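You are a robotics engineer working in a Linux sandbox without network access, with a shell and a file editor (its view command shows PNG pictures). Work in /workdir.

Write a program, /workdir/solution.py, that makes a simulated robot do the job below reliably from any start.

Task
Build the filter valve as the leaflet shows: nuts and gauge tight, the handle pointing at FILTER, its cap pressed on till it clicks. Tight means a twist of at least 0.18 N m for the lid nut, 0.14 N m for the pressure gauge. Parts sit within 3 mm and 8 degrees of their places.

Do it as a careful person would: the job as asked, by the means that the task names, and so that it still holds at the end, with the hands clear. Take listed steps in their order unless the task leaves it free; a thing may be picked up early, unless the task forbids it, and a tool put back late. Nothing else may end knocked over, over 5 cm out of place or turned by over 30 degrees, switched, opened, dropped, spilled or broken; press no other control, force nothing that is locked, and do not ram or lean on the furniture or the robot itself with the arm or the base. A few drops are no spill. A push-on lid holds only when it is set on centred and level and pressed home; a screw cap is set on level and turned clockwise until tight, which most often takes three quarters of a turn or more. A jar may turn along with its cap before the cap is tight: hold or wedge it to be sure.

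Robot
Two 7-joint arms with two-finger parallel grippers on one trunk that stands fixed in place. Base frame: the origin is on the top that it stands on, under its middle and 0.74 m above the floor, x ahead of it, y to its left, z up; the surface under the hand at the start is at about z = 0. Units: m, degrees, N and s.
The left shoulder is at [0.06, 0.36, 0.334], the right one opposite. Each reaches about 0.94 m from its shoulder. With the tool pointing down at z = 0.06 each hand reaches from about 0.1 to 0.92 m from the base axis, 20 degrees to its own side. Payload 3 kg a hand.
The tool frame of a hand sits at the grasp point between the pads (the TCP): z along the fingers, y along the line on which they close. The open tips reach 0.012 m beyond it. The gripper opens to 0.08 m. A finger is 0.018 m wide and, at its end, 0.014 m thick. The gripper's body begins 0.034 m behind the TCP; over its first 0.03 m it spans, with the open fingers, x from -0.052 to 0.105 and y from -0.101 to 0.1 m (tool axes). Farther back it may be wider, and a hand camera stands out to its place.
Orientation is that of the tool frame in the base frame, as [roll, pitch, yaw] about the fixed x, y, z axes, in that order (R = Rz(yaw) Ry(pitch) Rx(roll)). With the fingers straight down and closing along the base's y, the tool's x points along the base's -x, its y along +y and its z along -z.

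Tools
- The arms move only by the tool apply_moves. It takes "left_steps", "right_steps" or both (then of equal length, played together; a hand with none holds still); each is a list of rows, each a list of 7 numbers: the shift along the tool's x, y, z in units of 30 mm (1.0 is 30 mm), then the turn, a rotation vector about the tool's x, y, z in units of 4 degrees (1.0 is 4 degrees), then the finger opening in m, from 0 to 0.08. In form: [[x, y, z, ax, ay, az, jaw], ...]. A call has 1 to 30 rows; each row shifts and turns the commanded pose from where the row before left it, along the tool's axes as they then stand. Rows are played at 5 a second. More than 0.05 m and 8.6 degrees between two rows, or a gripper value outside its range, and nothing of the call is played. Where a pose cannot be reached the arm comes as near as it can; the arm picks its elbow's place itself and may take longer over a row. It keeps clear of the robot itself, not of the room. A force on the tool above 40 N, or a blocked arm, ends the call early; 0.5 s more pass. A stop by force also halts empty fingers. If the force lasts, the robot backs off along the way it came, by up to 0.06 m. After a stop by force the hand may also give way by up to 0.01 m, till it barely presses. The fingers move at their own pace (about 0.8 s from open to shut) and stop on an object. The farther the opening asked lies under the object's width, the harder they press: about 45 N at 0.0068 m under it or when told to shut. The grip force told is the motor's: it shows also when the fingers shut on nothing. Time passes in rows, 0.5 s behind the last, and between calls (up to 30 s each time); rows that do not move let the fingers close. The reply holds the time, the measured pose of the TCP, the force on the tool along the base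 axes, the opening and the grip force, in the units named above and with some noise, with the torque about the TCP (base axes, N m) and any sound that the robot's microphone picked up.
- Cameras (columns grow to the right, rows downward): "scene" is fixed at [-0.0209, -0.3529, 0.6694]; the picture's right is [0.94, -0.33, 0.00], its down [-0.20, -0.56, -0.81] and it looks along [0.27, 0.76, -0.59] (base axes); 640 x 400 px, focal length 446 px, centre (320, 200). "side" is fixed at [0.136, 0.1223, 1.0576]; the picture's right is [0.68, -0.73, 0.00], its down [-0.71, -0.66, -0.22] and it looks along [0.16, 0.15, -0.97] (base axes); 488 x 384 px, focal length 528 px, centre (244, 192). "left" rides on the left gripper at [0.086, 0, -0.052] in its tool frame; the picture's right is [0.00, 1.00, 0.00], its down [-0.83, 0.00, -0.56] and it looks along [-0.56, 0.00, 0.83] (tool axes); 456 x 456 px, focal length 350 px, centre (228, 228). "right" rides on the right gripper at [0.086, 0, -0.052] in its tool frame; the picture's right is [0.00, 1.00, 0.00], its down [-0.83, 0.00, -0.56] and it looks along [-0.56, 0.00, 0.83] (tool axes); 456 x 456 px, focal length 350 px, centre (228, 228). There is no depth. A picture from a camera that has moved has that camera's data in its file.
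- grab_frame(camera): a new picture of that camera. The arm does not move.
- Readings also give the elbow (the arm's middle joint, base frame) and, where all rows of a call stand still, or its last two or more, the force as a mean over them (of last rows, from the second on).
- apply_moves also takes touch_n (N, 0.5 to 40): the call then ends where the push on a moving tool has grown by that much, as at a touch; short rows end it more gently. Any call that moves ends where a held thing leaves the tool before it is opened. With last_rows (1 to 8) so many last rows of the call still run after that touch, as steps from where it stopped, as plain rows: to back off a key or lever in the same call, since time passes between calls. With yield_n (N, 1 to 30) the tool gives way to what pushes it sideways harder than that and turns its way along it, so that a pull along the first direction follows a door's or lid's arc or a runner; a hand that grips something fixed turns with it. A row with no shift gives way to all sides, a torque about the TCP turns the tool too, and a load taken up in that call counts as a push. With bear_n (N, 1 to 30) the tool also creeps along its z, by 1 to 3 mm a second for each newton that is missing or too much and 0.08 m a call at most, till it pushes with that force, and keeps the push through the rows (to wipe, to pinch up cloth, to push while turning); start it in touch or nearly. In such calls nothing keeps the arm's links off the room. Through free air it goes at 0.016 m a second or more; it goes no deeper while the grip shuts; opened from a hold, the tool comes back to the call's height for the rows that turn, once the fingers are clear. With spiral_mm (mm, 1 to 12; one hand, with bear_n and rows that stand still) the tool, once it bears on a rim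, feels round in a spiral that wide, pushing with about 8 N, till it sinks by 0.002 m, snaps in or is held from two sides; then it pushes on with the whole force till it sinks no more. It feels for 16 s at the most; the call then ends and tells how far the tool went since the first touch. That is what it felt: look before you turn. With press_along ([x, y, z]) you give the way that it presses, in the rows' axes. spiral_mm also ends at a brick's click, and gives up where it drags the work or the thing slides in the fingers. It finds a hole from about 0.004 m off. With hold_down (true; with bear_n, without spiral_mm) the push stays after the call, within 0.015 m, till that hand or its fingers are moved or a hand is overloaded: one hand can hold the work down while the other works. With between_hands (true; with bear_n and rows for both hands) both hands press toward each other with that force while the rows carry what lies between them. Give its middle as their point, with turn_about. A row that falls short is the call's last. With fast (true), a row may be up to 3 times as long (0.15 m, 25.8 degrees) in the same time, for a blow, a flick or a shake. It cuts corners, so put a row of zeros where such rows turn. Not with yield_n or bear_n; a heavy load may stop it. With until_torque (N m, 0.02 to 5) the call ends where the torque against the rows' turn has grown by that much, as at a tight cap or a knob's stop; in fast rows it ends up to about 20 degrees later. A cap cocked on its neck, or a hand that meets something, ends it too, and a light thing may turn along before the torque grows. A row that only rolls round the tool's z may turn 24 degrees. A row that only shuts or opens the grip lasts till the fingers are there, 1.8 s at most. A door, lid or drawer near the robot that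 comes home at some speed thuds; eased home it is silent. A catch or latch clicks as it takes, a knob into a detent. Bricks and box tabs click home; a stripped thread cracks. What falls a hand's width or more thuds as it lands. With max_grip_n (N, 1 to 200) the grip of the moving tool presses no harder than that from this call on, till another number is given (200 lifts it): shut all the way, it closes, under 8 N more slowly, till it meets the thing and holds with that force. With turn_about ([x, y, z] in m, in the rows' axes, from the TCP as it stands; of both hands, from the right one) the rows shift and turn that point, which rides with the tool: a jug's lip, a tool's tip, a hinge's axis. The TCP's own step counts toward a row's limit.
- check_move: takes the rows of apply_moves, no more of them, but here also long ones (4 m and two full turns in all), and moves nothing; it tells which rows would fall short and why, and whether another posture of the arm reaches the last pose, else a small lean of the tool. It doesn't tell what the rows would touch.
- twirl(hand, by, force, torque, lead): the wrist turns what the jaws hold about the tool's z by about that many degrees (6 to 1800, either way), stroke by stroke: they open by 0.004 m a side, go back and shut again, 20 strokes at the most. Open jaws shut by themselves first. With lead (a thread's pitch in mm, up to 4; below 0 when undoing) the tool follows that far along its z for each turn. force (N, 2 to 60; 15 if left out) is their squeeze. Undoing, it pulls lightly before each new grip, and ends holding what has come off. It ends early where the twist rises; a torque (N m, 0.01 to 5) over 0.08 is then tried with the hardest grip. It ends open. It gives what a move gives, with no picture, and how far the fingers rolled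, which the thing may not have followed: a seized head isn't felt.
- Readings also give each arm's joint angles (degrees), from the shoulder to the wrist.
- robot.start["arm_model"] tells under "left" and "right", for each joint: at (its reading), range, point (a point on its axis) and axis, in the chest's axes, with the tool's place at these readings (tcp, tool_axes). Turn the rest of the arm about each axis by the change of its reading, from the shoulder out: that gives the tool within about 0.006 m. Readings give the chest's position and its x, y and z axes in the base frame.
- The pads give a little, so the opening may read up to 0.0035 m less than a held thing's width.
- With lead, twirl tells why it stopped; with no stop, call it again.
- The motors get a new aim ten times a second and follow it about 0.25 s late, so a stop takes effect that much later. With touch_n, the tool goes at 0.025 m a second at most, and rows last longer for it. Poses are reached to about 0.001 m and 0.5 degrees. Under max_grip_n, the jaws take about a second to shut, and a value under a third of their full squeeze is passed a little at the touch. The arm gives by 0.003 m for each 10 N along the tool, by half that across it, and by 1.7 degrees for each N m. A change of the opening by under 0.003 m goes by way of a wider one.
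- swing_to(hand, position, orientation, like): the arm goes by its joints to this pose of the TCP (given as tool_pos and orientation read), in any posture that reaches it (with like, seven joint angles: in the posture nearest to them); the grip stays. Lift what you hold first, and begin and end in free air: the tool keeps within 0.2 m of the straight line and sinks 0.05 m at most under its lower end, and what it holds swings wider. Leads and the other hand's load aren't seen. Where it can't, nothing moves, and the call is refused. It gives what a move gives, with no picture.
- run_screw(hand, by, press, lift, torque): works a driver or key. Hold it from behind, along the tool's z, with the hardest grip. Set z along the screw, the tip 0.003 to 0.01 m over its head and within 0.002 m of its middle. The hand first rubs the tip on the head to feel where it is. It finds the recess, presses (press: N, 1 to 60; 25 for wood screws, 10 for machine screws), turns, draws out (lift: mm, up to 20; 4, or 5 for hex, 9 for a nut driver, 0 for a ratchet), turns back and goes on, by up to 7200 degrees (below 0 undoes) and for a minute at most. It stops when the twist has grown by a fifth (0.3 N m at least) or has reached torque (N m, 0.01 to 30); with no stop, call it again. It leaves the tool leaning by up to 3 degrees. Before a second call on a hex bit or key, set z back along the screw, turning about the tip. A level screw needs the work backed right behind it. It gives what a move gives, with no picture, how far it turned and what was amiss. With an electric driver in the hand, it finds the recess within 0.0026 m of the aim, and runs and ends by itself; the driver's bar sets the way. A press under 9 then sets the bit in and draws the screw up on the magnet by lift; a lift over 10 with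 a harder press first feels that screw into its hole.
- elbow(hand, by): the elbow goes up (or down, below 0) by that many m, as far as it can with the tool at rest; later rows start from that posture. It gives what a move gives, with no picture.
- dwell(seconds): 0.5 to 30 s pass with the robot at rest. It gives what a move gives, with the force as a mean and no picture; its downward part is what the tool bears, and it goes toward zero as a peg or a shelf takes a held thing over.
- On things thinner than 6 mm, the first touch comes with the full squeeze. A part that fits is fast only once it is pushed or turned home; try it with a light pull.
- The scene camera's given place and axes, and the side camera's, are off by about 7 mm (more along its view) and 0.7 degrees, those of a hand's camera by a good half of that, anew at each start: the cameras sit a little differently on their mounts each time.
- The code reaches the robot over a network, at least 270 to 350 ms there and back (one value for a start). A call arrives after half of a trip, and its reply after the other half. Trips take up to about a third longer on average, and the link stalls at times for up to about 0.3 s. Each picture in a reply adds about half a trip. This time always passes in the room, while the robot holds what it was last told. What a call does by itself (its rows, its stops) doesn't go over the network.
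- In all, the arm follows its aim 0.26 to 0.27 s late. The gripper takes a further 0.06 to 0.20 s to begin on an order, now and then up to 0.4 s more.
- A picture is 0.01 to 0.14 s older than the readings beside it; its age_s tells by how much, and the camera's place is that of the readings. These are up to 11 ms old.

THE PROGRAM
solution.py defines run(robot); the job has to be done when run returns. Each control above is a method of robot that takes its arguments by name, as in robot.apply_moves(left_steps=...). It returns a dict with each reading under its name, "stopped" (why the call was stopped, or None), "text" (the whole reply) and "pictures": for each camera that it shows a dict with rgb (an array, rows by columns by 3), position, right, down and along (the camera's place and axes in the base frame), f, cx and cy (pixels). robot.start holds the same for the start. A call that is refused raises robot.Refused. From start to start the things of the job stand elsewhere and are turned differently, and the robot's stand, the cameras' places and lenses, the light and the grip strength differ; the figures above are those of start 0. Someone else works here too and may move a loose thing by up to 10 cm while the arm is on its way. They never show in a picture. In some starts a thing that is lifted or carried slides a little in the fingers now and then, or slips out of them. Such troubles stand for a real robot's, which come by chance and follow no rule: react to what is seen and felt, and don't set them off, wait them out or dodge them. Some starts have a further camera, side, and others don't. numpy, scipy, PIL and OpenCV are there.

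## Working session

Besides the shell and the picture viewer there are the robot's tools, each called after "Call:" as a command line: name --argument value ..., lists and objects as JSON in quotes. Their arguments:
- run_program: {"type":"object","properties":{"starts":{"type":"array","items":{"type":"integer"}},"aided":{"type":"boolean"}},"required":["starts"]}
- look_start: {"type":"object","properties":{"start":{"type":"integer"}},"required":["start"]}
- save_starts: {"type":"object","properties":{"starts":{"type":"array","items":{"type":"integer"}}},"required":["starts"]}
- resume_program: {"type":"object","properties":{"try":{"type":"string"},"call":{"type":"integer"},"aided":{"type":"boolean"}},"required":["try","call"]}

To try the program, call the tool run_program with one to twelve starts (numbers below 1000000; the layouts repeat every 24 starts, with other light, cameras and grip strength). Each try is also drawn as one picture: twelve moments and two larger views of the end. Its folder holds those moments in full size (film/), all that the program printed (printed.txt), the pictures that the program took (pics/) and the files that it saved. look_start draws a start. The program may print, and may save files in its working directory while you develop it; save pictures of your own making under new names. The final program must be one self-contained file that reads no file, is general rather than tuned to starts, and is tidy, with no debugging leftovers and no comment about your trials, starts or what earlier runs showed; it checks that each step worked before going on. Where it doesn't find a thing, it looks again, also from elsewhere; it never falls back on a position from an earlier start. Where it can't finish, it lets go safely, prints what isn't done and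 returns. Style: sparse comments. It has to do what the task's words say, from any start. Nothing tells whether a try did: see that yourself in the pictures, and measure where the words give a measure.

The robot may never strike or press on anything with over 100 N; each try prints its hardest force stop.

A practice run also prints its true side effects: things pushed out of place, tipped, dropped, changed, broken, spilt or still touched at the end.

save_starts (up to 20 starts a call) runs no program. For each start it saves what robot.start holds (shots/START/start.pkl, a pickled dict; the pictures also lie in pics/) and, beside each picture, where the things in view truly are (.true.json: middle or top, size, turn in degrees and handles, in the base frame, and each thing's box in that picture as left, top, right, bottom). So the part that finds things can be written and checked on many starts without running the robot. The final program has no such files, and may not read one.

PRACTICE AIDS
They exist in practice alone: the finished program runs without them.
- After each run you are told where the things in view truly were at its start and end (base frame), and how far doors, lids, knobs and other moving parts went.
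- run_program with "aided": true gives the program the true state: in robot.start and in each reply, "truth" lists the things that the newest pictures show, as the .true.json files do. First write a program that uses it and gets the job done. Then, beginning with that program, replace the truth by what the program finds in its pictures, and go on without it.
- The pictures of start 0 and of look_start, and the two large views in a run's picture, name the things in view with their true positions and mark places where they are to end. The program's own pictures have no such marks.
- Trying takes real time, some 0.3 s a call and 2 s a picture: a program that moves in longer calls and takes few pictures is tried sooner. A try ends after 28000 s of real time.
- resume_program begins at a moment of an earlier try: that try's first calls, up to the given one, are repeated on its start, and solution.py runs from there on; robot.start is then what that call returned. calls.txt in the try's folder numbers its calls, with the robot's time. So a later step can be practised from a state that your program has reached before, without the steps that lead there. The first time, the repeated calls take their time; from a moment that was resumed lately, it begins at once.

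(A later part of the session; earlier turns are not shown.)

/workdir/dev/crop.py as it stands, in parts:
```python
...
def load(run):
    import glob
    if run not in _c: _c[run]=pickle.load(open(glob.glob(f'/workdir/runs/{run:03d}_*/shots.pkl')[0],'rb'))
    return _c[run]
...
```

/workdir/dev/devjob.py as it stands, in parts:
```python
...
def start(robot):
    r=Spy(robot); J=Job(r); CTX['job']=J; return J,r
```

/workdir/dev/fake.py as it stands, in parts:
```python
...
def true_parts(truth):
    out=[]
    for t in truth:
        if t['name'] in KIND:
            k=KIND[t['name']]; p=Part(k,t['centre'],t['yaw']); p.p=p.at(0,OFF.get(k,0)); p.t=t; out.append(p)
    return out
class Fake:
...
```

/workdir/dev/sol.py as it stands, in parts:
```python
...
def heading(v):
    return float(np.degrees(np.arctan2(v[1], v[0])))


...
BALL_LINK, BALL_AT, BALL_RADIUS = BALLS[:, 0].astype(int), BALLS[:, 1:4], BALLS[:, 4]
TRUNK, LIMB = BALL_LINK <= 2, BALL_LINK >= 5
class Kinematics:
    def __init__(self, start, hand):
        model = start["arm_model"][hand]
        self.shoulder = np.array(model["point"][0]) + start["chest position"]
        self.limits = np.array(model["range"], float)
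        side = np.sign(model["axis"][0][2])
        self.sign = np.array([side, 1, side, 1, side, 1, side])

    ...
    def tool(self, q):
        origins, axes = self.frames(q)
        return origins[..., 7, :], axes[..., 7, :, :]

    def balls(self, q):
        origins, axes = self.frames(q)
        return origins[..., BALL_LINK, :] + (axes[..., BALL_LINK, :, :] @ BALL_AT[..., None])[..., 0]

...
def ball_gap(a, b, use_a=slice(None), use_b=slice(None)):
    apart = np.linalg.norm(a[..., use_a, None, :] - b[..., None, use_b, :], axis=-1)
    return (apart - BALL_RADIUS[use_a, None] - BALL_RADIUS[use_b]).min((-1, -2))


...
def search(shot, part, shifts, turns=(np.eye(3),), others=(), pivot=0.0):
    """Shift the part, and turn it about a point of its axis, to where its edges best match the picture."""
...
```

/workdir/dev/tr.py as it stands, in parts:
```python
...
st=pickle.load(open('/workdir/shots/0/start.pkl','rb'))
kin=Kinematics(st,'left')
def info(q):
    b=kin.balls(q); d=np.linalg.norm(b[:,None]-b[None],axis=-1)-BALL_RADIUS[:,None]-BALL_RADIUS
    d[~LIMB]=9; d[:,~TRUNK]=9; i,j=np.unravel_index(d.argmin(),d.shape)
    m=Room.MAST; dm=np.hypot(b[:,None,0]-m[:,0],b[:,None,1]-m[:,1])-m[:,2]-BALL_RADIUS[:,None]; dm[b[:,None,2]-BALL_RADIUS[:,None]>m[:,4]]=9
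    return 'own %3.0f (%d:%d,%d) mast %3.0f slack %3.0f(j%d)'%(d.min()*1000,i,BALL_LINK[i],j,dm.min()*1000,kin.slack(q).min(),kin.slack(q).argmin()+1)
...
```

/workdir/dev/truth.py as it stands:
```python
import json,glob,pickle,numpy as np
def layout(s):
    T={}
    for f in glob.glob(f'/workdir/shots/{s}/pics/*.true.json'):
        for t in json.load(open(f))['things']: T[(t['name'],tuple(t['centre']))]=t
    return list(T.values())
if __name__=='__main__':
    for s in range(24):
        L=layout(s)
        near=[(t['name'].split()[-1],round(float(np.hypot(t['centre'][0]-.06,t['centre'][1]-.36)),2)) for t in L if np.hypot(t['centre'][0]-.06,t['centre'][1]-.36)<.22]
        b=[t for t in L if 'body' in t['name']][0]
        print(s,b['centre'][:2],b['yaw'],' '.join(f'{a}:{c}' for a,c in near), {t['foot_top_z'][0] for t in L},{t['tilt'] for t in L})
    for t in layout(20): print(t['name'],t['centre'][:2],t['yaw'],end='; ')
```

View /workdir/pics/a.png

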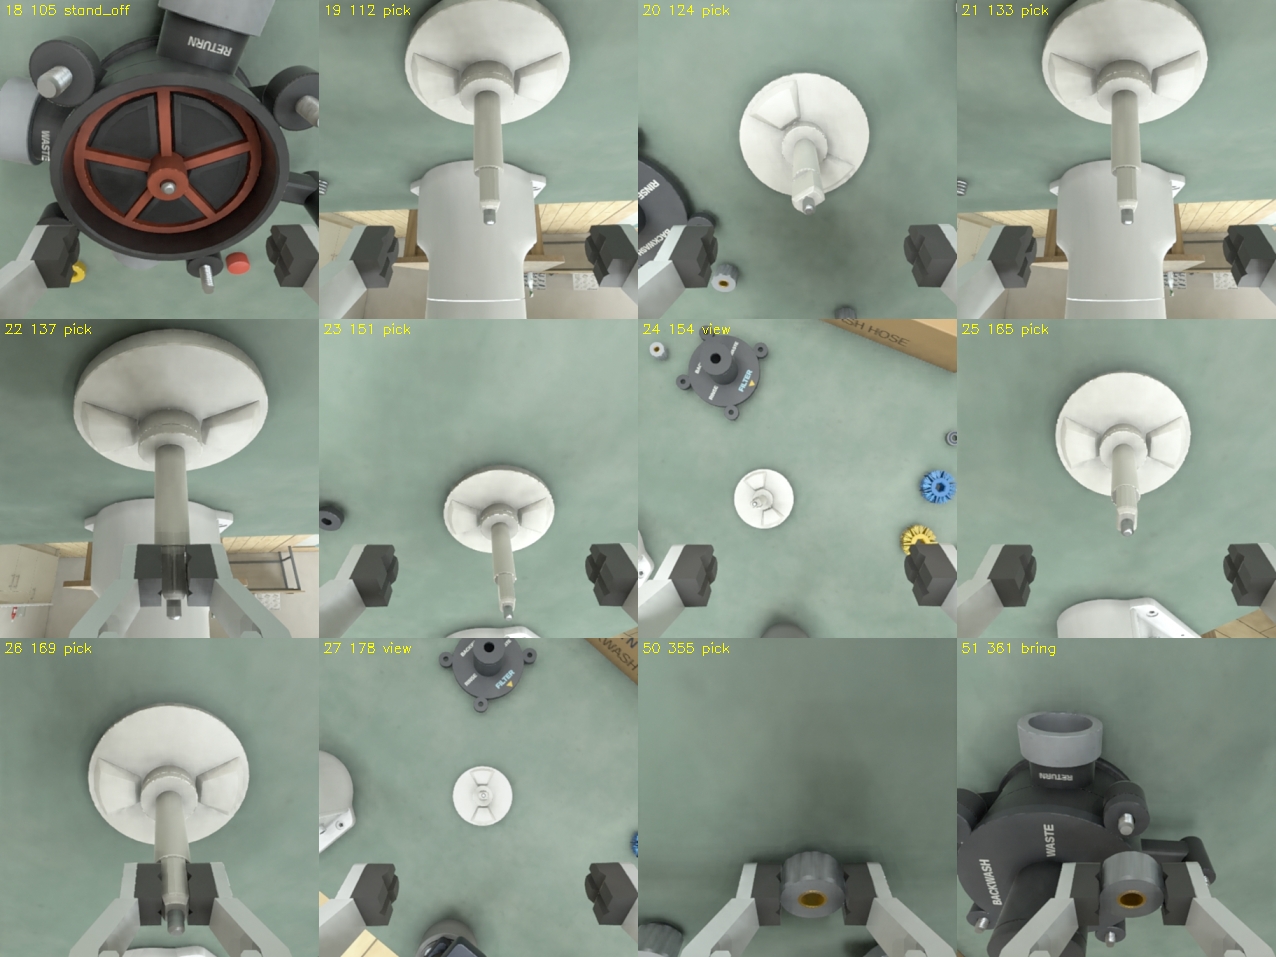

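```bash
cd /workdir/dev; cat > t31.py <<'E'
from fake import *
r=Fake(0); print(r.kin['left'].limits.T, r.kin['left'].shoulder)
rows=[]
for n in range(24):
    P=true_parts(layout(n)); b=[p for p in P if p.kind=='body'][0]
    s=[]
    for p in P:
        v=p.p[:2]-[.06,.36]
        if np.linalg.norm(v)<.175: s.append('%s r%d az%d'%(p.kind,1000*np.linalg.norm(v),heading(v)))
    print(n,'body',b.p[:2].round(2),'%d'%b.yaw,'y %.2f..%.2f xmax %.2f'%(min(p.p[1] for p in P),max(p.p[1] for p in P),max(p.p[0] for p in P)),'; '.join(s))
E
python t31.py; cat tr.py; cat t25.py; python - <<'E'
import pickle
o=pickle.load(open('/workdir/runs/024_start2/oracle.pkl','rb'))
seen=set()
for r in o:
    for m,t in r[6]:
        import re
        k=re.sub(r'[\d.]+','#',t)
        if k not in seen: seen.add(k); print(r[:3],round(m,3),t)
E
```

```text
[[-164.  -99. -164.    6. -164.  -33. -209.]
 [ 164.   99.  164.  174.  164.  179.  119.]] [0.06   0.36   0.3341]
0 body [0.45 0.54] -86 y 0.01..0.73 xmax 0.53 gasket r137 az-1; collar r160 az-74
1 body [0.32 0.57] -89 y 0.15..0.78 xmax 0.47 gasket r151 az11; rotor r165 az-56; seat r115 az87
2 body [0.37 0.28] -87 y -0.21..0.49 xmax 0.52 cap r121 az-25
3 body [0.33 0.62] -90 y 0.17..0.77 xmax 0.47 gasket r162 az16; collar r126 az84
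4 body [0.33 0.62] -90 y 0.17..0.76 xmax 0.47 seat r147 az82
5 body [0.38 0.6 ] -89 y 0.14..0.70 xmax 0.53 spring r127 az0; collar r163 az-29
6 body [0.44 0.3 ] -90 y -0.21..0.50 xmax 0.50 cap r144 az-52
7 body [0.35 0.6 ] -74 y 0.08..0.78 xmax 0.51 gasket r146 az14
8 body [0.38 0.59] -88 y 0.18..0.78 xmax 0.52 collar r115 az87
9 body [0.38 0.27] -90 y -0.19..0.42 xmax 0.52 seat r126 az-42; cap r136 az-4
10 body [0.38 0.57] -90 y 0.19..0.76 xmax 0.52 spring r118 az101
11 body [0.38 0.27] -90 y -0.17..0.43 xmax 0.52 seat r163 az9; cap r120 az-59
12 body [0.33 0.22] -90 y -0.27..0.44 xmax 0.47 seat r129 az-49
13 body [0.38 0.57] -90 y 0.14..0.78 xmax 0.53 collar r158 az2
14 body [0.38 0.62] -90 y 0.18..0.82 xmax 0.52 
15 body [0.29 0.62] -91 y 0.17..0.78 xmax 0.47 spring r112 az104
16 body [0.35 0.28] -92 y -0.20..0.45 xmax 0.51 
17 body [0.37 0.59] -94 y 0.10..0.75 xmax 0.53 seat r119 az49; collar r123 az-15
18 body [0.38 0.57] -90 y 0.13..0.76 xmax 0.52 gasket r146 az-25
19 body [0.33 0.52] -90 y 0.14..0.72 xmax 0.47 nut r174 az-14; cap r118 az51
20 body [0.36 0.29] -7 y -0.27..0.38 xmax 0.51 cap r162 az-33
21 body [0.36 0.68] -89 y 0.26..0.87 xmax 0.53 
22 body [0.32 0.64] -86 y 0.17..0.80 xmax 0.46 spring r124 az90; collar r133 az-31
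23 body [0.23 0.16] 170 y -0.34..0.16 xmax 0.41 
import sys,glob,pickle,numpy as np,re
from sol import *
np.set_printoptions(precision=0,suppress=True,linewidth=200)
st=pickle.load(open('/workdir/shots/0/start.pkl','rb'))
kin=Kinematics(st,'left')
def info(q):
    b=kin.balls(q); d=np.linalg.norm(b[:,None]-b[None],axis=-1)-BALL_RADIUS[:,None]-BALL_RADIUS
    d[~LIMB]=9; d[:,~TRUNK]=9; i,j=np.unravel_index(d.argmin(),d.shape)
    m=Room.MAST; dm=np.hypot(b[:,None,0]-m[:,0],b[:,None,1]-m[:,1])-m[:,2]-BALL_RADIUS[:,None]; dm[b[:,None,2]-BALL_RADIUS[:,None]>m[:,4]]=9
    return 'own %3.0f (%d:%d,%d) mast %3.0f slack %3.0f(j%d)'%(d.min()*1000,i,BALL_LINK[i],j,dm.min()*1000,kin.slack(q).min(),kin.slack(q).argmin()+1)
if __name__=='__main__':
  for d in sorted(glob.glob('/workdir/runs/'+sys.argv[1])):
    lo,hi=int(sys.argv[2]),int(sys.argv[3]); n=0
    for l in open(d+'/spy.txt'):
        if l.startswith('REFUSED'):
            if lo<=n<=hi:
                k=eval(l[l.index('{'):]); q=np.array(k['like']); print('   refused',q,np.array(k['position'])*1000,info(q))
        elif l[0].isdigit():
            n=int(l.split()[0]); m=re.search(r"joint angles': (\[.*?\])",l)
            if lo<=n<=hi and m:
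                q=np.array(eval(m.group(1))); print(n,l.split()[1][:6],q,kin.tool(q)[0]*1000,info(q))
            elif lo<=n<=hi and 'fall short' in l: print(n,l[l.index('fall short'):][:260])
from tr import *
np.set_printoptions(precision=0,suppress=True,linewidth=220)
# keep-out radius as function of height, fitted from the oracle
O=pickle.load(open('/workdir/runs/023_start2/oracle.pkl','rb')); base=kin.shoulder*[1,1,0]
hand=np.vstack([PALM,finger_points(.08)]); rows=[]
for az,sgn,q,a,b,R,t in O:
    m=re.search(r"row 2 \(row 2: the arm would meet the robot's body; short by ([\d.]+) m and ([\d.]+)",t)
    if not m or az==-70: continue
    p=b+float(m.group(1))*unit(az); pts=p+hand@R.T-base; r=np.hypot(*pts[:,:2].T); k=r.argmin()
    if r[k]<.125: rows.append((round(pts[k,2]*1000),round(r[k]*1000),tuple((hand[k]*1000).round().astype(int).tolist()),round(np.degrees(np.arccos(-R[2,2]))),az))
for r in sorted(set(rows)): print(r,end=' ')
print()
for lean in range(-60,31,10):
    out=[]
    for yaw in range(0,181,10):
        best=999
        for roll in (0,):
            R=tool_axes(yaw,lean,roll); f=finger_points(.047); drop=-(f@R.T)[:,2].min()
            pts=np.vstack([PALM,f])@R.T+[0,0,drop+.0012]
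            if pts[:,2].min()<0.001: continue
            keep=np.where(pts[:,2]<.1,.106,.098)
            with np.errstate(invalid='ignore'): best=min(best,np.nanmax(np.sqrt(keep**2-pts[:,1]**2)-pts[:,0])*1000)
        out.append(best)
    print(lean,np.array(out))
(0, -50, 180) 0.15 every row is in reach
(0, -50, 180) 0.12 left hand would fall short: row 1 (row 1: the arm would meet the robot's body; short by 0.013 m and 1.0 degrees; no clear posture reaches the last pose from here; it does with the tool turned by [-7.0, 11.0, 8.0] degrees about the base axes)
(0, -42, 180) 0.12 left hand would fall short: row 1 (row 1: the arm would meet the robot's body; short by 0.041 m and 4.0 degrees; no clear posture reaches the last pose from here; it does with the tool turned by [0.0, 15.0, 0.0] degrees about the base axes)
(0, 0, 0) 0.18 left hand would fall short: row 1 (row 1: the arm would meet the robot's body; short by 0.14 m and 57.0 degrees; another posture of the arm reaches the last pose)
(0, 0, 140) 0.172 left hand would fall short: row 1 (row 1: joint 4 at its end (1 is at the shoulder); short by 0.149 m and 13.0 degrees; another posture of the arm reaches the last pose)
(0, 10, 20) 0.146 left hand would fall short: row 1 (row 1: the arm would meet the robot's body; short by 0.142 m and 49.0 degrees; no clear posture reaches the last pose from here; it does with the tool turned by [14.0, 5.0, -3.0] degrees about the base axes)
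(0, 20, 35) 0.12 left hand would fall short: row 1 (row 1: joint 2, 4 at its end (1 is at the shoulder); short by 0.136 m and 41.0 degrees; no clear posture reaches the last pose from here; it does with the tool turned by [-17.0, 25.0, 0.0] degrees about the base axes)
(0, 20, 35) 0.139 left hand would fall short: row 1 (row 1: joint 4 at its end (1 is at the shoulder); short by 0.107 m and 34.0 degrees; no clear posture reaches the last pose from here; it does with the tool turned by [12.0, 8.0, -5.0] degrees about the base axes)
(0, 26, 20) 0.135 left hand would fall short: row 1 (row 1: joint 4, 7 at its end (1 is at the shoulder); short by 0.03 m and 10.0 degrees; another posture of the arm reaches the last pose)
(0, 26, 20) 0.131 left hand would fall short: row 1 (row 1: joint 4, 7 at its end (1 is at the shoulder); short by 0.034 m and 11.0 degrees; no clear posture reaches the last pose from here; it does with the tool turned by [13.0, 5.0, -7.0] degrees about the base axes)
(90, -50, 180) 0.105 left hand would fall short: row 1 (row 1: the arm would meet the robot's body; short by 0.061 m and 11.0 degrees; no clear posture reaches the last pose from here; it does with the tool turned by [-11.0, -7.0, 8.0] degrees about the base axes)
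(90, -42, 180) 0.128 left hand would fall short: row 1 (row 1: the arm would meet the robot's body; short by 0.065 m and 11.0 degrees; no clear posture reaches the last pose from here; it does with the tool turned by [0.0, -11.0, 10.0] degrees about the base axes)
(90, -30, 180) 0.12 left hand would fall short: row 1 (row 1: joint 2, 4 at its end (1 is at the shoulder); short by 0.186 m and 31.0 degrees; no clear posture reaches the last pose from here; it does with the tool turned by [-21.0, -18.0, 11.0] degrees about the base axes)
(90, 10, 20) 0.135 left hand would fall short: row 1 (row 1: the arm would meet the robot's body; short by 0.302 m and 38.0 degrees; no clear posture reaches the last pose from here; it does with the tool turned by [-5.0, 14.0, -3.0] degrees about the base axes)
(90, 20, 20) 0.124 left hand would fall short: row 1 (row 1: joint 2, 4 at its end (1 is at the shoulder); short by 0.287 m and 37.0 degrees; no clear posture reaches the last pose from here; it does with the tool turned by [-5.0, 13.0, -5.0] degrees about the base axes)
(90, 26, 0) 0.116 left hand would fall short: row 1 (row 1: joint 2, 4 at its end (1 is at the shoulder); short by 0.268 m and 45.0 degrees; no clear posture reaches the last pose from here; it does with the tool turned by [0.0, -13.0, 7.0] degrees about the base axes)
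```

```bash
cd /workdir/dev; cat > t32.py <<'E'
from tr import *
import ast
ok=[];bad=[];blk=[]
for f in sorted(glob.glob('/workdir/runs/0*/spy.txt')):
    last=None
    for l in open(f):
        if l.startswith('REFUSED swing'):
            try: k=ast.literal_eval(l[l.index('{'):])
            except Exception: continue
            if k.get('like') and k['hand']=='left' and last is not None and abs(np.array(k['like'])-last)[:6].max()<14: bad.append(k['like'])
        else:
            m=re.search(r"left_joint angles': (\[.*?\])",l)
            if m:
                last=np.array(eval(m.group(1))); ok.append(last)
                if "near the robot's body" in l and 'blocked' in l and '(left' in l: blk.append(last); print('blocked',f[14:26],l.split()[0],last,info(last))
ok=np.unique(np.round(ok),axis=0); bad=np.unique(np.round(np.array(bad)/3)*3,axis=0)
print(len(ok),len(bad))
for q in bad: print('bad',q,kin.tool(q)[0]*1000,info(q))
b=kin.balls(ok); g=ball_gap(b,b,LIMB,TRUNK)
for k in np.argsort(g)[:25]: print('ok',ok[k],kin.tool(ok[k])[0]*1000,info(ok[k]))
E
python t32.py
```

```text
blocked 026_start28/ 493 [  63.   10.  -63.  162. -123.  -11.  -78.] own  78 (21:6,7) mast 241 slack  12(j4)
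blocked 026_start28/ 497 [  74.   13.  -73.  163. -121.  -15.  -59.] own  68 (21:6,7) mast 241 slack  11(j4)
blocked 026_start28/ 502 [  73.   13.  -72.  164. -117.  -15.  -56.] own  70 (21:6,7) mast 241 slack  10(j4)
2835 127
bad [-159.   69.  105.  165.  -69.   75.  102.] [284. 564. 176.] own  86 (20:6,5) mast 217 slack   5(j1)
bad [-153.   60.  102.  165.  -72.   63.  108.] [318. 550. 159.] own  85 (20:6,5) mast 218 slack   9(j4)
bad [-153.   72.  108.  165.  -72.   78.  105.] [309. 550. 193.] own  87 (20:6,5) mast 218 slack   9(j4)
bad [-150.   66.  105.  162.  -75.   69.  108.] [339. 567. 189.] own  96 (16:5,9) mast 219 slack  11(j7)
bad [-147.   69.  105.  162.  -75.   72.  108.] [346. 551. 191.] own  96 (16:5,9) mast 221 slack  11(j7)
bad [-51.  18.  51. 162. 156. -21.  42.] [205. 364.  70.] own  49 (25:7,1) mast 241 slack   8(j5)
bad [ -48.  -42.  111.  156. -150.  -21.   81.] [226. 229.  72.] own  43 (27:7,1) mast  19 slack  12(j6)
bad [-48.  12.  54. 165. 159. -18.  42.] [202. 356.  76.] own  33 (21:6,5) mast 241 slack   5(j5)
bad [-48.  18.  48. 162. 156. -21.  39.] [202. 366.  69.] own  46 (25:7,1) mast 241 slack   8(j5)
bad [ -42.  -39.  108.  159. -147.  -15.   72.] [221. 214.  69.] own  43 (27:7,1) mast  32 slack  15(j4)
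bad [ -39.  -39.  105.  162. -147.  -12.   66.] [227. 228.  73.] own  37 (28:7,3) mast  39 slack  12(j4)
bad [-21.   9.  36. 165. 156. -18.  18.] [209. 359.  77.] own  49 (25:7,1) mast 231 slack   8(j5)
bad [ -9.   9.  27. 165. 159. -18.   9.] [202. 351.  76.] own  45 (25:7,1) mast 223 slack   5(j5)
bad [  12.    9.  -30.  165. -156.  -18.  -12.] [207. 365.  76.] own  49 (25:7,1) mast 216 slack   8(j5)
bad [  12.   15.  -27.  162. -159.  -24.  -15.] [189. 363.  76.] own  41 (25:7,1) mast 216 slack   5(j5)
bad [  12.   15.  -27.  162. -159.  -21.  -15.] [196. 369.  68.] own  42 (25:7,1) mast 216 slack   5(j5)
bad [  15.   15.  -30.  162. -159.  -21.  -18.] [197. 372.  69.] own  42 (25:7,1) mast 216 slack   5(j5)
bad [ 27. -51. -78. 165. -69.  54.  60.] [323. 549. 151.] own  80 (16:5,8) mast 218 slack   9(j4)
bad [ 30. -48. -81. 168. -69.  51.  81.] [313. 514. 127.] own  67 (20:6,7) mast 219 slack   6(j4)
bad [ 30. -45. -78. 168. -66.  48.  72.] [323. 509. 134.] own  68 (20:6,7) mast 219 slack   6(j4)
bad [  33.    9.  -42.  165. -156.  -18.  -27.] [210. 349.  78.] own  48 (25:7,1) mast 221 slack   8(j5)
bad [  33.    9.  -42.  165. -156.  -18.  -24.] [210. 349.  78.] own  49 (25:7,1) mast 221 slack   8(j5)
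bad [  36.    9.  -48.  165. -153.  -18.  -30.] [217. 354.  79.] own  46 (21:6,7) mast 222 slack   9(j4)
bad [  39.   12.  -48.  165. -156.  -18.  -30.] [202. 361.  73.] own  41 (25:7,1) mast 224 slack   8(j5)
bad [  42.   12.  -51.  165. -153.  -18.  -36.] [208. 356.  73.] own  42 (21:6,7) mast 226 slack   9(j4)
bad [  42.   15.  -57.  165. -111.  -15.  -57.] [296. 346.  59.] own  84 (16:5,8) mast 226 slack   9(j4)
bad [  42.   15.  -57.  165. -108.  -15.  -54.] [303. 345.  60.] own  84 (16:5,8) mast 226 slack   9(j4)
bad [  45.   12.  -54.  165. -153.  -18.  -36.] [210. 358.  75.] own  39 (21:6,7) mast 228 slack   9(j4)
bad [  45.   18.  -48.  162. -159.  -21.  -39.] [199. 369.  70.] own  44 (25:7,1) mast 228 slack   5(j5)
bad [  48.   15.  -51.  162. -159.  -21.  -42.] [211. 361.  77.] own  52 (21:6,7) mast 230 slack   5(j5)
bad [  51.   12.  -54.  165. -156.  -18.  -42.] [206. 349.  75.] own  36 (21:6,7) mast 233 slack   8(j5)
bad [  51.   15.  -54.  165. -159.  -21.  -45.] [185. 362.  78.] own  34 (25:7,3) mast 233 slack   5(j5)
bad [  57.   21.  -54.  162. -156.  -24.  -45.] [192. 357.  74.] own  43 (25:7,1) mast 238 slack   8(j5)
bad [  57.   21.  -54.  162. -153.  -24.  -45.] [195. 350.  72.] own  44 (25:7,1) mast 238 slack   9(j6)
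bad [  60.   18.  -57.  162. -156.  -21.  -48.] [212. 352.  74.] own  49 (21:6,7) mast 241 slack   8(j5)
bad [  60.   18.  -57.  162. -153.  -21.  -48.] [215. 345.  73.] own  51 (21:6,7) mast 241 slack  11(j5)
bad [  60.   21.  -57.  162. -153.  -24.  -48.] [199. 352.  74.] own  48 (25:7,1) mast 241 slack   9(j6)
bad [  60.   21.  -54.  162. -156.  -24.  -45.] [192. 351.  74.] own  43 (25:7,1) mast 238 slack   8(j5)
bad [  63.   12.  -63.  165. -105.  -12.  -48.] [314. 281.  70.] own  82 (16:5,8) mast 241 slack   9(j4)
bad [  63.   12.  -60.  165. -105.  -12.  -63.] [307. 267.  68.] own  83 (16:5,8) mast 241 slack   9(j4)
bad [  63.   21.  -57.  162. -156.  -24.  -48.] [196. 352.  76.] own  47 (25:7,1) mast 240 slack   8(j5)
bad [  63.   21.  -57.  162. -153.  -24.  -51.] [199. 344.  74.] own  49 (25:7,1) mast 235 slack   9(j6)
bad [  63.   21.  -54.  162. -156.  -24.  -48.] [191. 344.  74.] own  44 (25:7,1) mast 231 slack   8(j5)
bad [  63.   24.  -57.  162. -153.  -24.  -51.] [193. 357.  71.] own  43 (25:7,1) mast 241 slack   9(j6)
bad [  66.   12.  -66.  165. -108.  -15.  -39.] [306. 274.  76.] own  82 (16:5,8) mast 241 slack   9(j4)
bad [  66.   12.  -63.  165. -105.  -12.  -51.] [309. 267.  70.] own  82 (16:5,8) mast 241 slack   9(j4)
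bad [  66.   21.  -60.  162. -153.  -24.  -51.] [203. 346.  77.] own  50 (21:6,7) mast 238 slack   9(j6)
bad [  66.   24.  -60.  162. -153.  -27.  -51.] [189. 353.  80.] own  43 (25:7,3) mast 238 slack   6(j6)
bad [  66.   24.  -57.  162. -156.  -27.  -51.] [181. 354.  80.] own  37 (33:7,1) mast 235 slack   6(j6)
bad [  66.   24.  -57.  162. -156.  -27.  -48.] [181. 354.  80.] own  38 (25:7,3) mast 234 slack   6(j6)
bad [  66.   24.  -57.  162. -153.  -27.  -51.] [184. 345.  77.] own  41 (25:7,3) mast 229 slack   6(j6)
bad [  69.    9.  -72.  165. -117.   -9.  -87.] [310. 303.  77.] own  66 (21:6,7) mast 241 slack   9(j4)
bad [  69.   12.  -69.  165. -111.  -15.  -54.] [302. 277.  77.] own  75 (21:6,7) mast 241 slack   9(j4)
bad [  69.   12.  -66.  165. -111.  -15.  -60.] [294. 264.  75.] own  78 (21:6,7) mast 241 slack   9(j4)
bad [  69.   12.  -66.  165. -111.  -15.  -51.] [294. 264.  75.] own  78 (21:6,7) mast 241 slack   9(j4)
bad [  69.   15.  -69.  165. -114.  -15.  -42.] [290. 293.  68.] own  71 (21:6,7) mast 241 slack   9(j4)
bad [  69.   15.  -69.  165. -114.  -15.  -39.] [290. 293.  68.] own  71 (21:6,7) mast 241 slack   9(j4)
bad [  69.   15.  -69.  165. -111.  -15.  -36.] [297. 290.  69.] own  75 (21:6,7) mast 241 slack   9(j4)
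bad [  69.   15.  -69.  165. -108.  -15.  -57.] [303. 287.  69.] own  79 (21:6,7) mast 241 slack   9(j4)
bad [  69.   15.  -69.  165. -108.  -15.  -51.] [303. 287.  69.] own  79 (21:6,7) mast 241 slack   9(j4)
bad [  69.   15.  -69.  165. -108.  -15.  -48.] [303. 287.  69.] own  79 (21:6,7) mast 241 slack   9(j4)
bad [  69.   15.  -69.  165. -108.  -15.  -45.] [303. 287.  69.] own  79 (21:6,7) mast 241 slack   9(j4)
bad [  69.   15.  -69.  165. -108.  -15.  -39.] [303. 287.  69.] own  79 (21:6,7) mast 241 slack   9(j4)
bad [  69.   15.  -69.  165. -108.  -15.  -36.] [303. 287.  69.] own  79 (21:6,7) mast 241 slack   9(j4)
bad [  69.   15.  -66.  165. -111.  -15.  -57.] [289. 277.  66.] own  78 (21:6,7) mast 241 slack   9(j4)
bad [  69.   15.  -66.  165. -108.  -15.  -66.] [296. 274.  67.] own  82 (16:5,8) mast 241 slack   9(j4)
bad [  69.   15.  -66.  165. -108.  -15.  -63.] [296. 274.  67.] own  82 (16:5,8) mast 241 slack   9(j4)
bad [  69.   15.  -66.  165. -108.  -15.  -54.] [296. 274.  67.] own  82 (16:5,8) mast 241 slack   9(j4)
bad [  69.   15.  -66.  165. -108.  -15.  -42.] [296. 274.  67.] own  82 (16:5,8) mast 241 slack   9(j4)
bad [  69.   24.  -60.  162. -156.  -27.  -51.] [186. 355.  82.] own  39 (33:7,1) mast 238 slack   6(j6)
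bad [  69.   24.  -60.  162. -153.  -24.  -54.] [197. 351.  73.] own  44 (33:7,1) mast 238 slack   9(j6)
bad [  72.   12.  -72.  165. -117.  -15.  -51.] [291. 284.  78.] own  64 (21:6,7) mast 241 slack   9(j4)
bad [  72.   12.  -72.  165. -114.  -15.  -57.] [298. 281.  78.] own  68 (21:6,7) mast 241 slack   9(j4)
bad [  72.   12.  -69.  165. -114.  -15.  -57.] [291. 268.  76.] own  71 (21:6,7) mast 241 slack   9(j4)
bad [  72.   12.  -69.  165. -114.  -15.  -54.] [291. 268.  76.] own  71 (21:6,7) mast 241 slack   9(j4)
bad [  72.   15.  -72.  165. -114.  -15.  -45.] [293. 294.  71.] own  68 (21:6,7) mast 241 slack   9(j4)
bad [  72.   15.  -69.  165. -108.  -15.  -66.] [299. 275.  69.] own  79 (21:6,7) mast 241 slack   9(j4)
bad [  72.   15.  -69.  165. -108.  -15.  -63.] [299. 275.  69.] own  79 (21:6,7) mast 241 slack   9(j4)
bad [  75.  -75.  -72.  171.  -69.   78. -159.] [316. 269. 181.] own  55 (20:6,7) mast 241 slack   3(j4)
bad [  75.   12.  -72.  165. -117.  -15.  -54.] [287. 272.  78.] own  64 (21:6,7) mast 241 slack   9(j4)
bad [  75.   15.  -75.  165. -117.  -18.  -42.] [285. 288.  78.] own  61 (21:6,7) mast 241 slack   9(j4)
bad [  75.   15.  -75.  165. -117.  -15.  -48.] [290. 298.  73.] own  62 (21:6,7) mast 241 slack   9(j4)
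bad [  75.   15.  -75.  165. -117.  -15.  -42.] [290. 298.  73.] own  62 (21:6,7) mast 241 slack   9(j4)
bad [  75.   15.  -75.  165. -114.  -15.  -57.] [297. 294.  74.] own  66 (21:6,7) mast 241 slack   9(j4)
bad [  75.   15.  -75.  165. -114.  -15.  -48.] [297. 294.  74.] own  66 (21:6,7) mast 241 slack   9(j4)
bad [  75.   15.  -72.  165. -117.  -15.  -48.] [283. 285.  71.] own  64 (21:6,7) mast 241 slack   9(j4)
bad [  75.   15.  -72.  165. -114.  -15.  -57.] [290. 282.  71.] own  68 (21:6,7) mast 241 slack   9(j4)
bad [  75.   15.  -72.  165. -114.  -15.  -54.] [290. 282.  71.] own  68 (21:6,7) mast 241 slack   9(j4)
bad [  75.   15.  -72.  165. -114.  -15.  -51.] [290. 282.  71.] own  68 (21:6,7) mast 241 slack   9(j4)
bad [  75.   15.  -72.  165. -114.  -15.  -45.] [290. 282.  71.] own  68 (21:6,7) mast 241 slack   9(j4)
bad [  75.   15.  -72.  165. -114.  -15.  -42.] [290. 282.  71.] own  68 (21:6,7) mast 241 slack   9(j4)
bad [  78.  -78.  -75.  171.  -75.   81. -171.] [320. 267. 173.] own  53 (20:6,7) mast 241 slack   3(j4)
bad [  78.   12.  -78.  165. -108.  -12.  -30.] [320. 286.  80.] own  72 (21:6,7) mast 241 slack   9(j4)
bad [  78.   15.  -78.  165. -120.  -18.  -45.] [281. 293.  80.] own  55 (21:6,7) mast 241 slack   9(j4)
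bad [  78.   15.  -75.  162. -120.  -15.  -48.] [309. 286.  80.] own  72 (21:6,7) mast 241 slack  12(j4)
bad [  78.   15.  -75.  165. -117.  -18.  -54.] [281. 277.  78.] own  61 (21:6,7) mast 241 slack   9(j4)
bad [  78.   15.  -75.  165. -117.  -18.  -51.] [281. 277.  78.] own  61 (21:6,7) mast 241 slack   9(j4)
bad [  78.   15.  -75.  165. -117.  -18.  -48.] [281. 277.  78.] own  61 (21:6,7) mast 241 slack   9(j4)
bad [  78.   15.  -75.  165. -117.  -18.  -45.] [281. 277.  78.] own  61 (21:6,7) mast 241 slack   9(j4)
bad [  78.   15.  -75.  165. -117.  -15.  -48.] [287. 286.  73.] own  62 (21:6,7) mast 241 slack   9(j4)
bad [  78.   15.  -75.  165. -117.  -15.  -42.] [287. 286.  73.] own  62 (21:6,7) mast 241 slack   9(j4)
bad [  78.   15.  -72.  165. -111.  -15.  -33.] [291. 266.  71.] own  72 (21:6,7) mast 241 slack   9(j4)
bad [ 81. -48. -84. 165. -72.  54. -78.] [362. 290. 121.] own  79 (16:5,8) mast 241 slack   9(j4)
bad [ 81. -48. -84. 165. -72.  54. -42.] [362. 290. 121.] own  79 (16:5,8) mast 241 slack   9(j4)
bad [ 81. -48. -84. 165. -72.  54.  -6.] [362. 290. 121.] own  79 (16:5,8) mast 241 slack   9(j4)
bad [ 81. -42. -84. 165. -66.  45. 102.] [366. 278. 121.] own  79 (16:5,8) mast 241 slack   9(j4)
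bad [  81.   12.  -78.  165. -114.  -15.  -39.] [298. 269.  83.] own  63 (21:6,7) mast 241 slack   9(j4)
bad [  81.   12.  -72.  165. -105.  -15.  -42.] [301. 234.  81.] own  80 (21:6,7) mast 241 slack   9(j4)
bad [  81.   15.  -78.  165. -117.  -18.  -42.] [284. 277.  80.] own  59 (21:6,7) mast 241 slack   9(j4)
bad [  81.   15.  -78.  165. -117.  -15.  -42.] [290. 286.  76.] own  59 (21:6,7) mast 241 slack   9(j4)
bad [  81.   15.  -78.  165. -114.  -18.  -39.] [290. 273.  81.] own  62 (21:6,7) mast 241 slack   9(j4)
bad [  81.   15.  -75.  165. -114.  -15.  -45.] [288. 270.  74.] own  66 (21:6,7) mast 241 slack   9(j4)
bad [  81.   15.  -75.  165. -108.  -15.  -30.] [301. 263.  75.] own  73 (21:6,7) mast 241 slack   9(j4)
bad [  84.  -54.  -87.  165.  -75.   57. -183.] [355. 273. 117.] own  79 (16:5,8) mast 241 slack   9(j4)
bad [  84.  -54.  -87.  165.  -75.   57. -111.] [355. 273. 117.] own  79 (16:5,8) mast 241 slack   9(j4)
bad [ 84. -54. -87. 165. -75.  57. -39.] [355. 273. 117.] own  79 (16:5,8) mast 241 slack   9(j4)
bad [ 84. -54. -87. 165. -75.  57.  33.] [355. 273. 117.] own  79 (16:5,8) mast 241 slack   9(j4)
bad [ 84. -51. -84. 165. -72.  54.  30.] [359. 263. 127.] own  79 (16:5,8) mast 241 slack   9(j4)
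bad [ 108.   27.  -24.  159.  144.  -21. -195.] [212. 243.  66.] own  24 (27:7,1) mast  51 slack  12(j6)
bad [ 114.  -57.  -81.  165.  -75.   63. -123.] [273. 129. 140.] own  79 (16:5,8) mast 203 slack   9(j4)
bad [114. -57. -81. 168. -75.  60. -33.] [244. 125. 135.] own  67 (20:6,7) mast 223 slack   6(j4)
bad [114. -54. -78. 165. -72.  60. -75.] [269. 119. 149.] own  80 (16:5,8) mast 237 slack   9(j4)
bad [ 117.  -60.  -84.  168.  -78.   60. -126.] [232. 113. 131.] own  67 (20:6,7) mast 161 slack   6(j4)
bad [117. -60. -84. 168. -78.  60.  54.] [232. 113. 131.] own  67 (20:6,7) mast 161 slack   6(j4)
bad [ 132.   42.  -69.  156. -150.  -21.   81.] [226. 229.  72.] own  43 (27:7,1) mast  19 slack  12(j6)
bad [ 138.   39.  -72.  159. -147.  -15.   72.] [221. 214.  69.] own  43 (27:7,1) mast  32 slack  15(j4)
bad [ 141.   36.  -72.  162. -150.  -12.   69.] [209. 224.  67.] own  28 (27:7,1) mast  46 slack  12(j4)
ok [-114.  -57.   97.  160.   84.   57.    6.] [327. 560.  88.] own  28 (18:5,5) mast 190 slack  14(j4)
ok [-113.  -57.   96.  160.   83.   57.    6.] [329. 559.  93.] own  28 (18:5,5) mast 187 slack  14(j4)
ok [-114.  -56.   97.  160.   83.   56.  -14.] [326. 560.  88.] own  28 (18:5,5) mast 191 slack  14(j4)
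ok [-114.  -57.   97.  160.   83.   56.    2.] [325. 564.  90.] own  28 (18:5,5) mast 190 slack  14(j4)
ok [-114.  -57.   97.  160.   83.   57.    6.] [324. 560.  88.] own  28 (18:5,5) mast 190 slack  14(j4)
ok [-114.  -55.   97.  160.   83.   55.  -34.] [328. 560.  89.] own  28 (18:5,5) mast 192 slack  14(j4)
ok [-114.  -55.   97.  160.   83.   55.  -22.] [328. 560.  89.] own  28 (18:5,5) mast 192 slack  14(j4)
ok [-114.  -55.   97.  160.   83.   56.  -18.] [328. 556.  87.] own  28 (18:5,5) mast 192 slack  14(j4)
ok [-114.  -55.   97.  160.   83.   55.  -30.] [328. 560.  89.] own  28 (18:5,5) mast 192 slack  14(j4)
ok [-113.  -56.   96.  160.   82.   56.    6.] [329. 559.  93.] own  29 (18:5,5) mast 188 slack  14(j4)
ok [-113.  -56.   96.  160.   82.   56.    7.] [329. 559.  93.] own  29 (18:5,5) mast 188 slack  14(j4)
ok [-114.  -53.   97.  160.   82.   54.  -46.] [330. 555.  88.] own  29 (18:5,5) mast 194 slack  14(j4)
ok [-114.  -54.   97.  160.   82.   54.  -42.] [328. 559.  89.] own  29 (18:5,5) mast 193 slack  14(j4)
ok [-114.  -54.   97.  160.   82.   54.  -54.] [328. 559.  89.] own  29 (18:5,5) mast 193 slack  14(j4)
ok [-114.  -54.   97.  160.   82.   54.  -50.] [328. 559.  89.] own  29 (18:5,5) mast 193 slack  14(j4)
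ok [-114.  -54.   97.  160.   82.   55.  -26.] [328. 556.  87.] own  29 (18:5,5) mast 193 slack  14(j4)
ok [-117.  -28.   96.  162.   64.   31.   15.] [329. 561.  93.] own  29 (18:5,5) mast 241 slack  12(j4)
ok [-112.  -56.   94.  160.   81.   57.    6.] [333. 559. 101.] own  29 (18:5,5) mast 185 slack  14(j4)
ok [-114.  -54.   96.  160.   81.   54.    7.] [327. 563.  93.] own  29 (18:5,5) mast 193 slack  14(j4)
ok [-114.  -52.   97.  160.   81.   52.  -83.] [329. 559.  89.] own  29 (18:5,5) mast 194 slack  14(j4)
ok [-114.  -52.   97.  160.   81.   52.    7.] [329. 559.  89.] own  29 (18:5,5) mast 194 slack  14(j4)
ok [-114.  -51.   97.  160.   81.   52.  -84.] [331. 555.  88.] own  29 (18:5,5) mast 195 slack  14(j4)
ok [-115.  -52.   97.  160.   81.   52.  -84.] [326. 563.  89.] own  29 (18:5,5) mast 197 slack  14(j4)
ok [-115.  -52.   97.  160.   81.   52.  -83.] [326. 563.  89.] own  29 (18:5,5) mast 197 slack  14(j4)
ok [-112.  -56.   94.  160.   80.   57.    7.] [330. 559. 101.] own  29 (18:5,5) mast 185 slack  14(j4)
```

```bash
cd /workdir/dev; cat > t33.py <<'E'
from tr import *
import ast, sol
ok=[];bad=[];blk=[]
for f in sorted(glob.glob('/workdir/runs/0*/spy.txt')):
    last=None
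    for l in open(f):
        if l.startswith('REFUSED swing'):
            try: k=ast.literal_eval(l[l.index('{'):])
            except Exception: continue
            if k.get('like') and k['hand']=='left' and last is not None and abs(np.array(k['like'])-last)[:6].max()<14: bad.append(k['like'])
        else:
            m=re.search(r"left_joint angles': (\[.*?\])",l)
            if m:
                last=np.array(eval(m.group(1))); ok.append(last)
                if "near the robot's body" in l and 'blocked' in l and '(left' in l: blk.append(last)
ok=np.unique(np.round(ok,1),axis=0); bad=np.array(bad); blk=np.array(blk)
pickle.dump((ok,bad,blk),open('post.pkl','wb'))
print(kin.sign, st['arm_model']['left']['axis'], st['arm_model']['right']['axis'])
A0=BALL_AT.copy()
for links in ((),(5,),(1,2),(1,2,5),(1,2,3,4,5)):
    BALL_AT[:]=A0; BALL_AT[np.isin(BALL_LINK,links),1]*=-1
    g=[ball_gap(kin.balls(x),kin.balls(x),LIMB,TRUNK)*1000 for x in (ok,bad,blk)]
    print(links,'ok',np.percentile(g[0],[0,1,3,10]),'bad',np.percentile(g[1],[10,50,75,90,100]),'blk',g[2])
E
python t33.py; cd ..; ls runs/026_start28/film; python - <<'E'
import cv2
im=cv2.imread('/workdir/runs/026_start28/film.png'); cv2.imwrite('/workdir/pics/a.png',im[400:,:])
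E
```

```text
[-1.  1. -1.  1. -1.  1. -1.] [[0.0, 0.0, -1.0], [-0.2795, 0.9601, 0.0], [0.3978, 0.1158, -0.9101], [-0.2947, 0.9556, -0.0072], [-0.8733, -0.2662, 0.4081], [-0.2916, 0.9565, -0.0001], [0.0, 0.0001, 1.0]] [[0.0, 0.0, 1.0], [-0.5802, 0.8145, 0.0], [0.252, 0.1795, 0.9509], [-0.6345, 0.7726, 0.0223], [0.6769, 0.5693, -0.4666], [-0.6437, 0.7653, 0.0], [0.0, -0.0001, -1.0]]
() ok [28. 31. 42. 73.] bad [38. 66. 74. 81. 93.] blk [78. 68. 70.]
(5,) ok [10. 24. 38. 73.] bad [11. 22. 44. 49. 52.] blk [35. 27. 22.]
(1, 2) ok [28. 31. 42. 73.] bad [38. 66. 74. 82. 89.] blk [78. 68. 70.]
(1, 2, 5) ok [10. 24. 38. 73.] bad [11. 22. 44. 49. 52.] blk [35. 27. 22.]
(1, 2, 3, 4, 5) ok [10. 24. 38. 73.] bad [11. 22. 44. 49. 52.] blk [35. 27. 22.]
00_0s.png
01_35s.png
02_74s.png
03_122s.png
04_175s.png
05_248s.png
06_347s.png
07_481s.png
08_663s.png
09_780s.png
10_913s.png
11_1058s.png
```

View /workdir/pics/a.png

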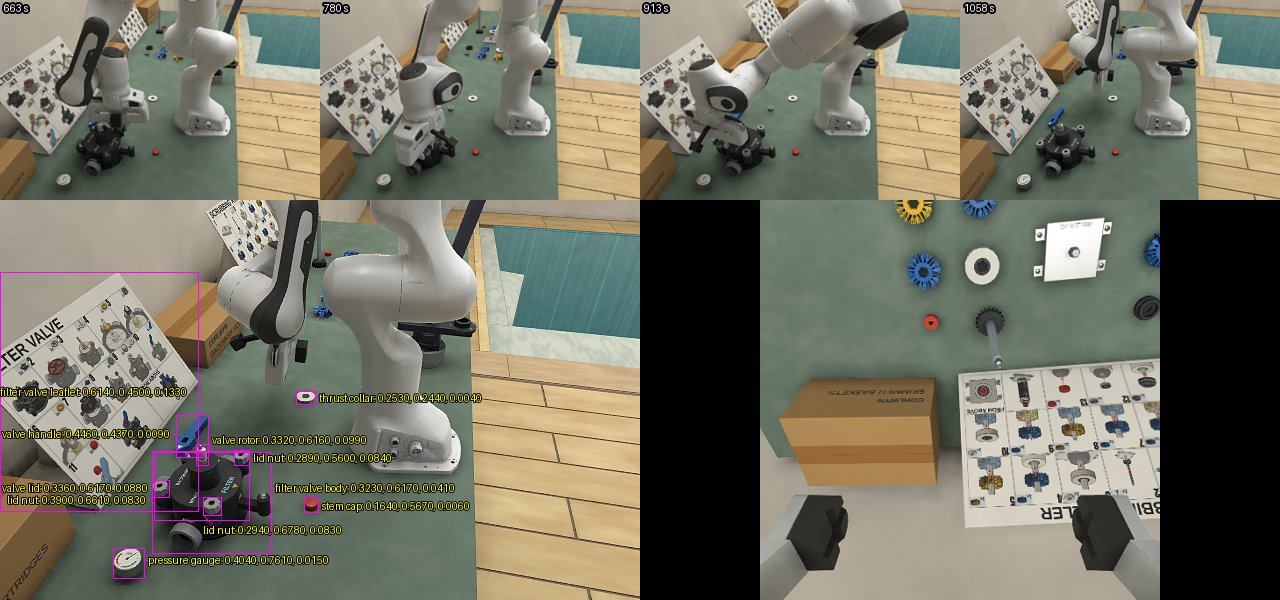

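```bash
cd /workdir/dev; cat > t34.py <<'E'
from tr import *
ok,bad,blk=pickle.load(open('post.pkl','rb'))
BALL_AT[BALL_LINK==5,1]*=-1
b=kin.balls(ok); g=ball_gap(b,b,LIMB,TRUNK); seen=[]
for k in np.argsort(g)[:400]:
    if all(abs(ok[k]-s)[1:6].max()>9 for s in seen) and len(seen)<22: seen.append(ok[k]); print('ok',ok[k],kin.tool(ok[k])[0]*1000,info(ok[k]))
seen=[]
for q in list(blk)+list(bad):
    if all(abs(q-s)[1:6].max()>9 for s in seen): seen.append(q); print('bad',q,kin.tool(q)[0]*1000,info(q))
# overlay on scene pictures
import glob
ims=[]
for n,cam in ((0,'scene'),(2,'scene'),(0,'side'),(5,'scene')):
    s=pickle.load(open(f'/workdir/shots/{n}/start.pkl','rb'))
    if cam not in s['pictures']: continue
    p=s['pictures'][cam]; im=np.ascontiguousarray(p['rgb'][:,:,::-1]); A=np.array([p['right'],p['down'],p['along']]).T
    for h in('left','right'):
        k=Kinematics(s,h); B=k.balls(np.array(s[h+'_joint angles'])); c=(B-p['position'])@A
        for x,r,l in zip(c,BALL_RADIUS,BALL_LINK):
            if x[2]>.1 and l in(1,2,5): cv2.circle(im,(int(x[0]/x[2]*p['f']+p['cx']),int(x[1]/x[2]*p['f']+p['cy'])),int(r/x[2]*p['f']),{1:(255,0,0),2:(0,160,0),5:(0,0,255)}[l],1)
    ims.append(cv2.resize(im,(640,400)))
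while len(ims)<4: ims.append(ims[0]*0)
cv2.imwrite('/workdir/pics/a.png',np.vstack([np.hstack(ims[:2]),np.hstack(ims[2:])]))
E
python t34.py
```

```text
ok [  72.  -68.  -67.  170.  -64.   73. -151.] [328. 278. 191.] own  10 (18:5,7) mast 241 slack   4(j4)
ok [  86.  -54.  -66.  171.  -61.   59. -164.] [295. 196. 173.] own  13 (18:5,7) mast 241 slack   3(j4)
ok [ 112.  -53.  -75.  166.  -71.   60. -118.] [270. 124. 156.] own  14 (18:5,7) mast 199 slack   8(j4)
ok [  78.  -46.  -79.  165.  -66.   51. -117.] [366. 276. 140.] own  18 (18:5,7) mast 241 slack   9(j4)
ok [ 23. -15. -79. 170. -49.  20.  -3.] [289. 560.  94.] own  19 (18:5,7) mast 217 slack   4(j4)
ok [ 79. -33. -79. 166. -61.  38. -14.] [366. 276. 122.] own  20 (18:5,7) mast 241 slack   8(j4)
ok [  82.  -45.  -92.  167.  -52.   66. -140.] [259. 323.  87.] own  20 (18:5,7) mast 241 slack   7(j4)
ok [  73.   13.  -72.  164. -117.  -15.  -56.] [300. 281.  79.] own  22 (18:5,7) mast 241 slack  10(j4)
ok [-112.   56.   80.  161.  -87.   55. -195.] [380. 412.  75.] own  24 (18:5,5) mast 241 slack  13(j4)
ok [  69.  -53. -100.  161.  -85.   52.  -76.] [381. 412.  75.] own  25 (18:5,7) mast 241 slack  13(j4)
ok [ -66.   10.  -38.  167. -106.   -9.  -67.] [ 92. 603.  59.] own  25 (18:5,7) mast 241 slack   7(j4)
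ok [ -98.   37.   91.  167.  -46.   60. -145.] [261. 325.  88.] own  26 (18:5,5) mast 241 slack   7(j4)
ok [-149.   70.  107.  163.  -74.   74.  110.] [339. 552. 199.] own  26 (18:5,5) mast 220 slack  10(j7)
ok [ 14. -20. -69. 170. -49.  25.  87.] [288. 560. 110.] own  27 (18:5,7) mast 216 slack   4(j4)
ok [  38.   14.  -54.  164. -115.  -15.  -60.] [299. 349.  60.] own  29 (18:5,7) mast 224 slack  10(j4)
ok [ 28. -33. -70. 168. -54.  40.  46.] [336. 505. 139.] own  30 (18:5,7) mast 219 slack   6(j4)
ok [ -30.  -26.  -38.  166. -118.  -25.  -42.] [330. 536. 269.] own  31 (18:5,7) mast 235 slack   8(j4)
ok [  40.  -64.  -96.  159.  -86.   63. -208.] [333. 560.  93.] own  32 (18:5,7) mast 225 slack   1(j7)
ok [ -99.   66.   90.  163.  -59.   86. -131.] [274. 322. 114.] own  32 (18:5,5) mast 241 slack  11(j4)
ok [  81.  -64.  -90.  163.  -58.   84. -132.] [275. 323. 113.] own  32 (18:5,7) mast 241 slack  11(j4)
ok [  39.  -76.  -96.  159.  -90.   74. -208.] [332. 559.  93.] own  32 (18:5,7) mast 224 slack   1(j7)
ok [-58.   9. -38. 168. -83.  -6.  22.] [118. 634.  58.] own  32 (18:5,7) mast 241 slack   6(j4)
bad [  63.   10.  -63.  162. -123.  -11.  -78.] [309. 293.  77.] own  35 (18:5,7) mast 241 slack  12(j4)
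bad [  74.   13.  -73.  163. -121.  -15.  -59.] [300. 288.  80.] own  27 (18:5,7) mast 241 slack  11(j4)
bad [  79.  -78.  -76.  170.  -74.   81. -171.] [320. 264. 173.] own -10 (18:5,7) mast 241 slack   4(j4)
bad [ 83. -53. -86. 164. -75.  56.  33.] [366. 275. 123.] own  12 (18:5,7) mast 241 slack  10(j4)
bad [ 81. -41. -83. 165. -67.  45. 101.] [366. 276. 123.] own  15 (18:5,7) mast 241 slack   9(j4)
bad [ 132.   41.  -68.  157. -150.  -20.   81.] [222. 231.  68.] own  38 (27:7,1) mast  20 slack  13(j6)
bad [ -48.  -41.  112.  157. -150.  -20.   81.] [222. 231.  68.] own  38 (27:7,1) mast  20 slack  13(j6)
bad [ 107.   26.  -25.  158.  143.  -21. -195.] [222. 231.  68.] own  38 (27:7,1) mast  59 slack  12(j6)
bad [  13.    9.  -31.  166. -157.  -17.  -11.] [196. 365.  74.] own  39 (25:7,1) mast 216 slack   7(j5)
bad [-10.   9.  27. 166. 158. -17.   9.] [196. 354.  74.] own  39 (25:7,1) mast 223 slack   6(j5)
bad [-48.  18.  49. 162. 157. -22.  38.] [201. 364.  73.] own  47 (25:7,1) mast 241 slack   7(j5)
bad [  51.   13.  -55.  166. -156.  -18.  -43.] [197. 357.  74.] own  31 (21:6,7) mast 233 slack   8(j5)
bad [  33.   10.  -43.  165. -155.  -18.  -27.] [208. 351.  77.] own  47 (25:7,1) mast 221 slack   9(j4)
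bad [  66.   23.  -56.  161. -156.  -26.  -49.] [199. 346.  78.] own  52 (33:7,1) mast 235 slack   7(j6)
bad [  69.   13.  -68.  165. -111.  -15.  -54.] [299. 280.  72.] own  13 (18:5,7) mast 241 slack   9(j4)
bad [  78.   12.  -79.  165. -109.  -13.  -30.] [313. 285.  81.] own   7 (18:5,7) mast 241 slack   9(j4)
bad [-159.   70.  105.  166.  -70.   74.  102.] [289. 561. 179.] own  14 (18:5,5) mast 217 slack   5(j1)
bad [-152.   61.  103.  164.  -73.   64.  109.] [324. 553. 165.] own  17 (18:5,5) mast 219 slack  10(j4)
bad [  42.   15.  -58.  166. -108.  -15.  -54.] [297. 348.  59.] own  11 (18:5,7) mast 226 slack   8(j4)
```

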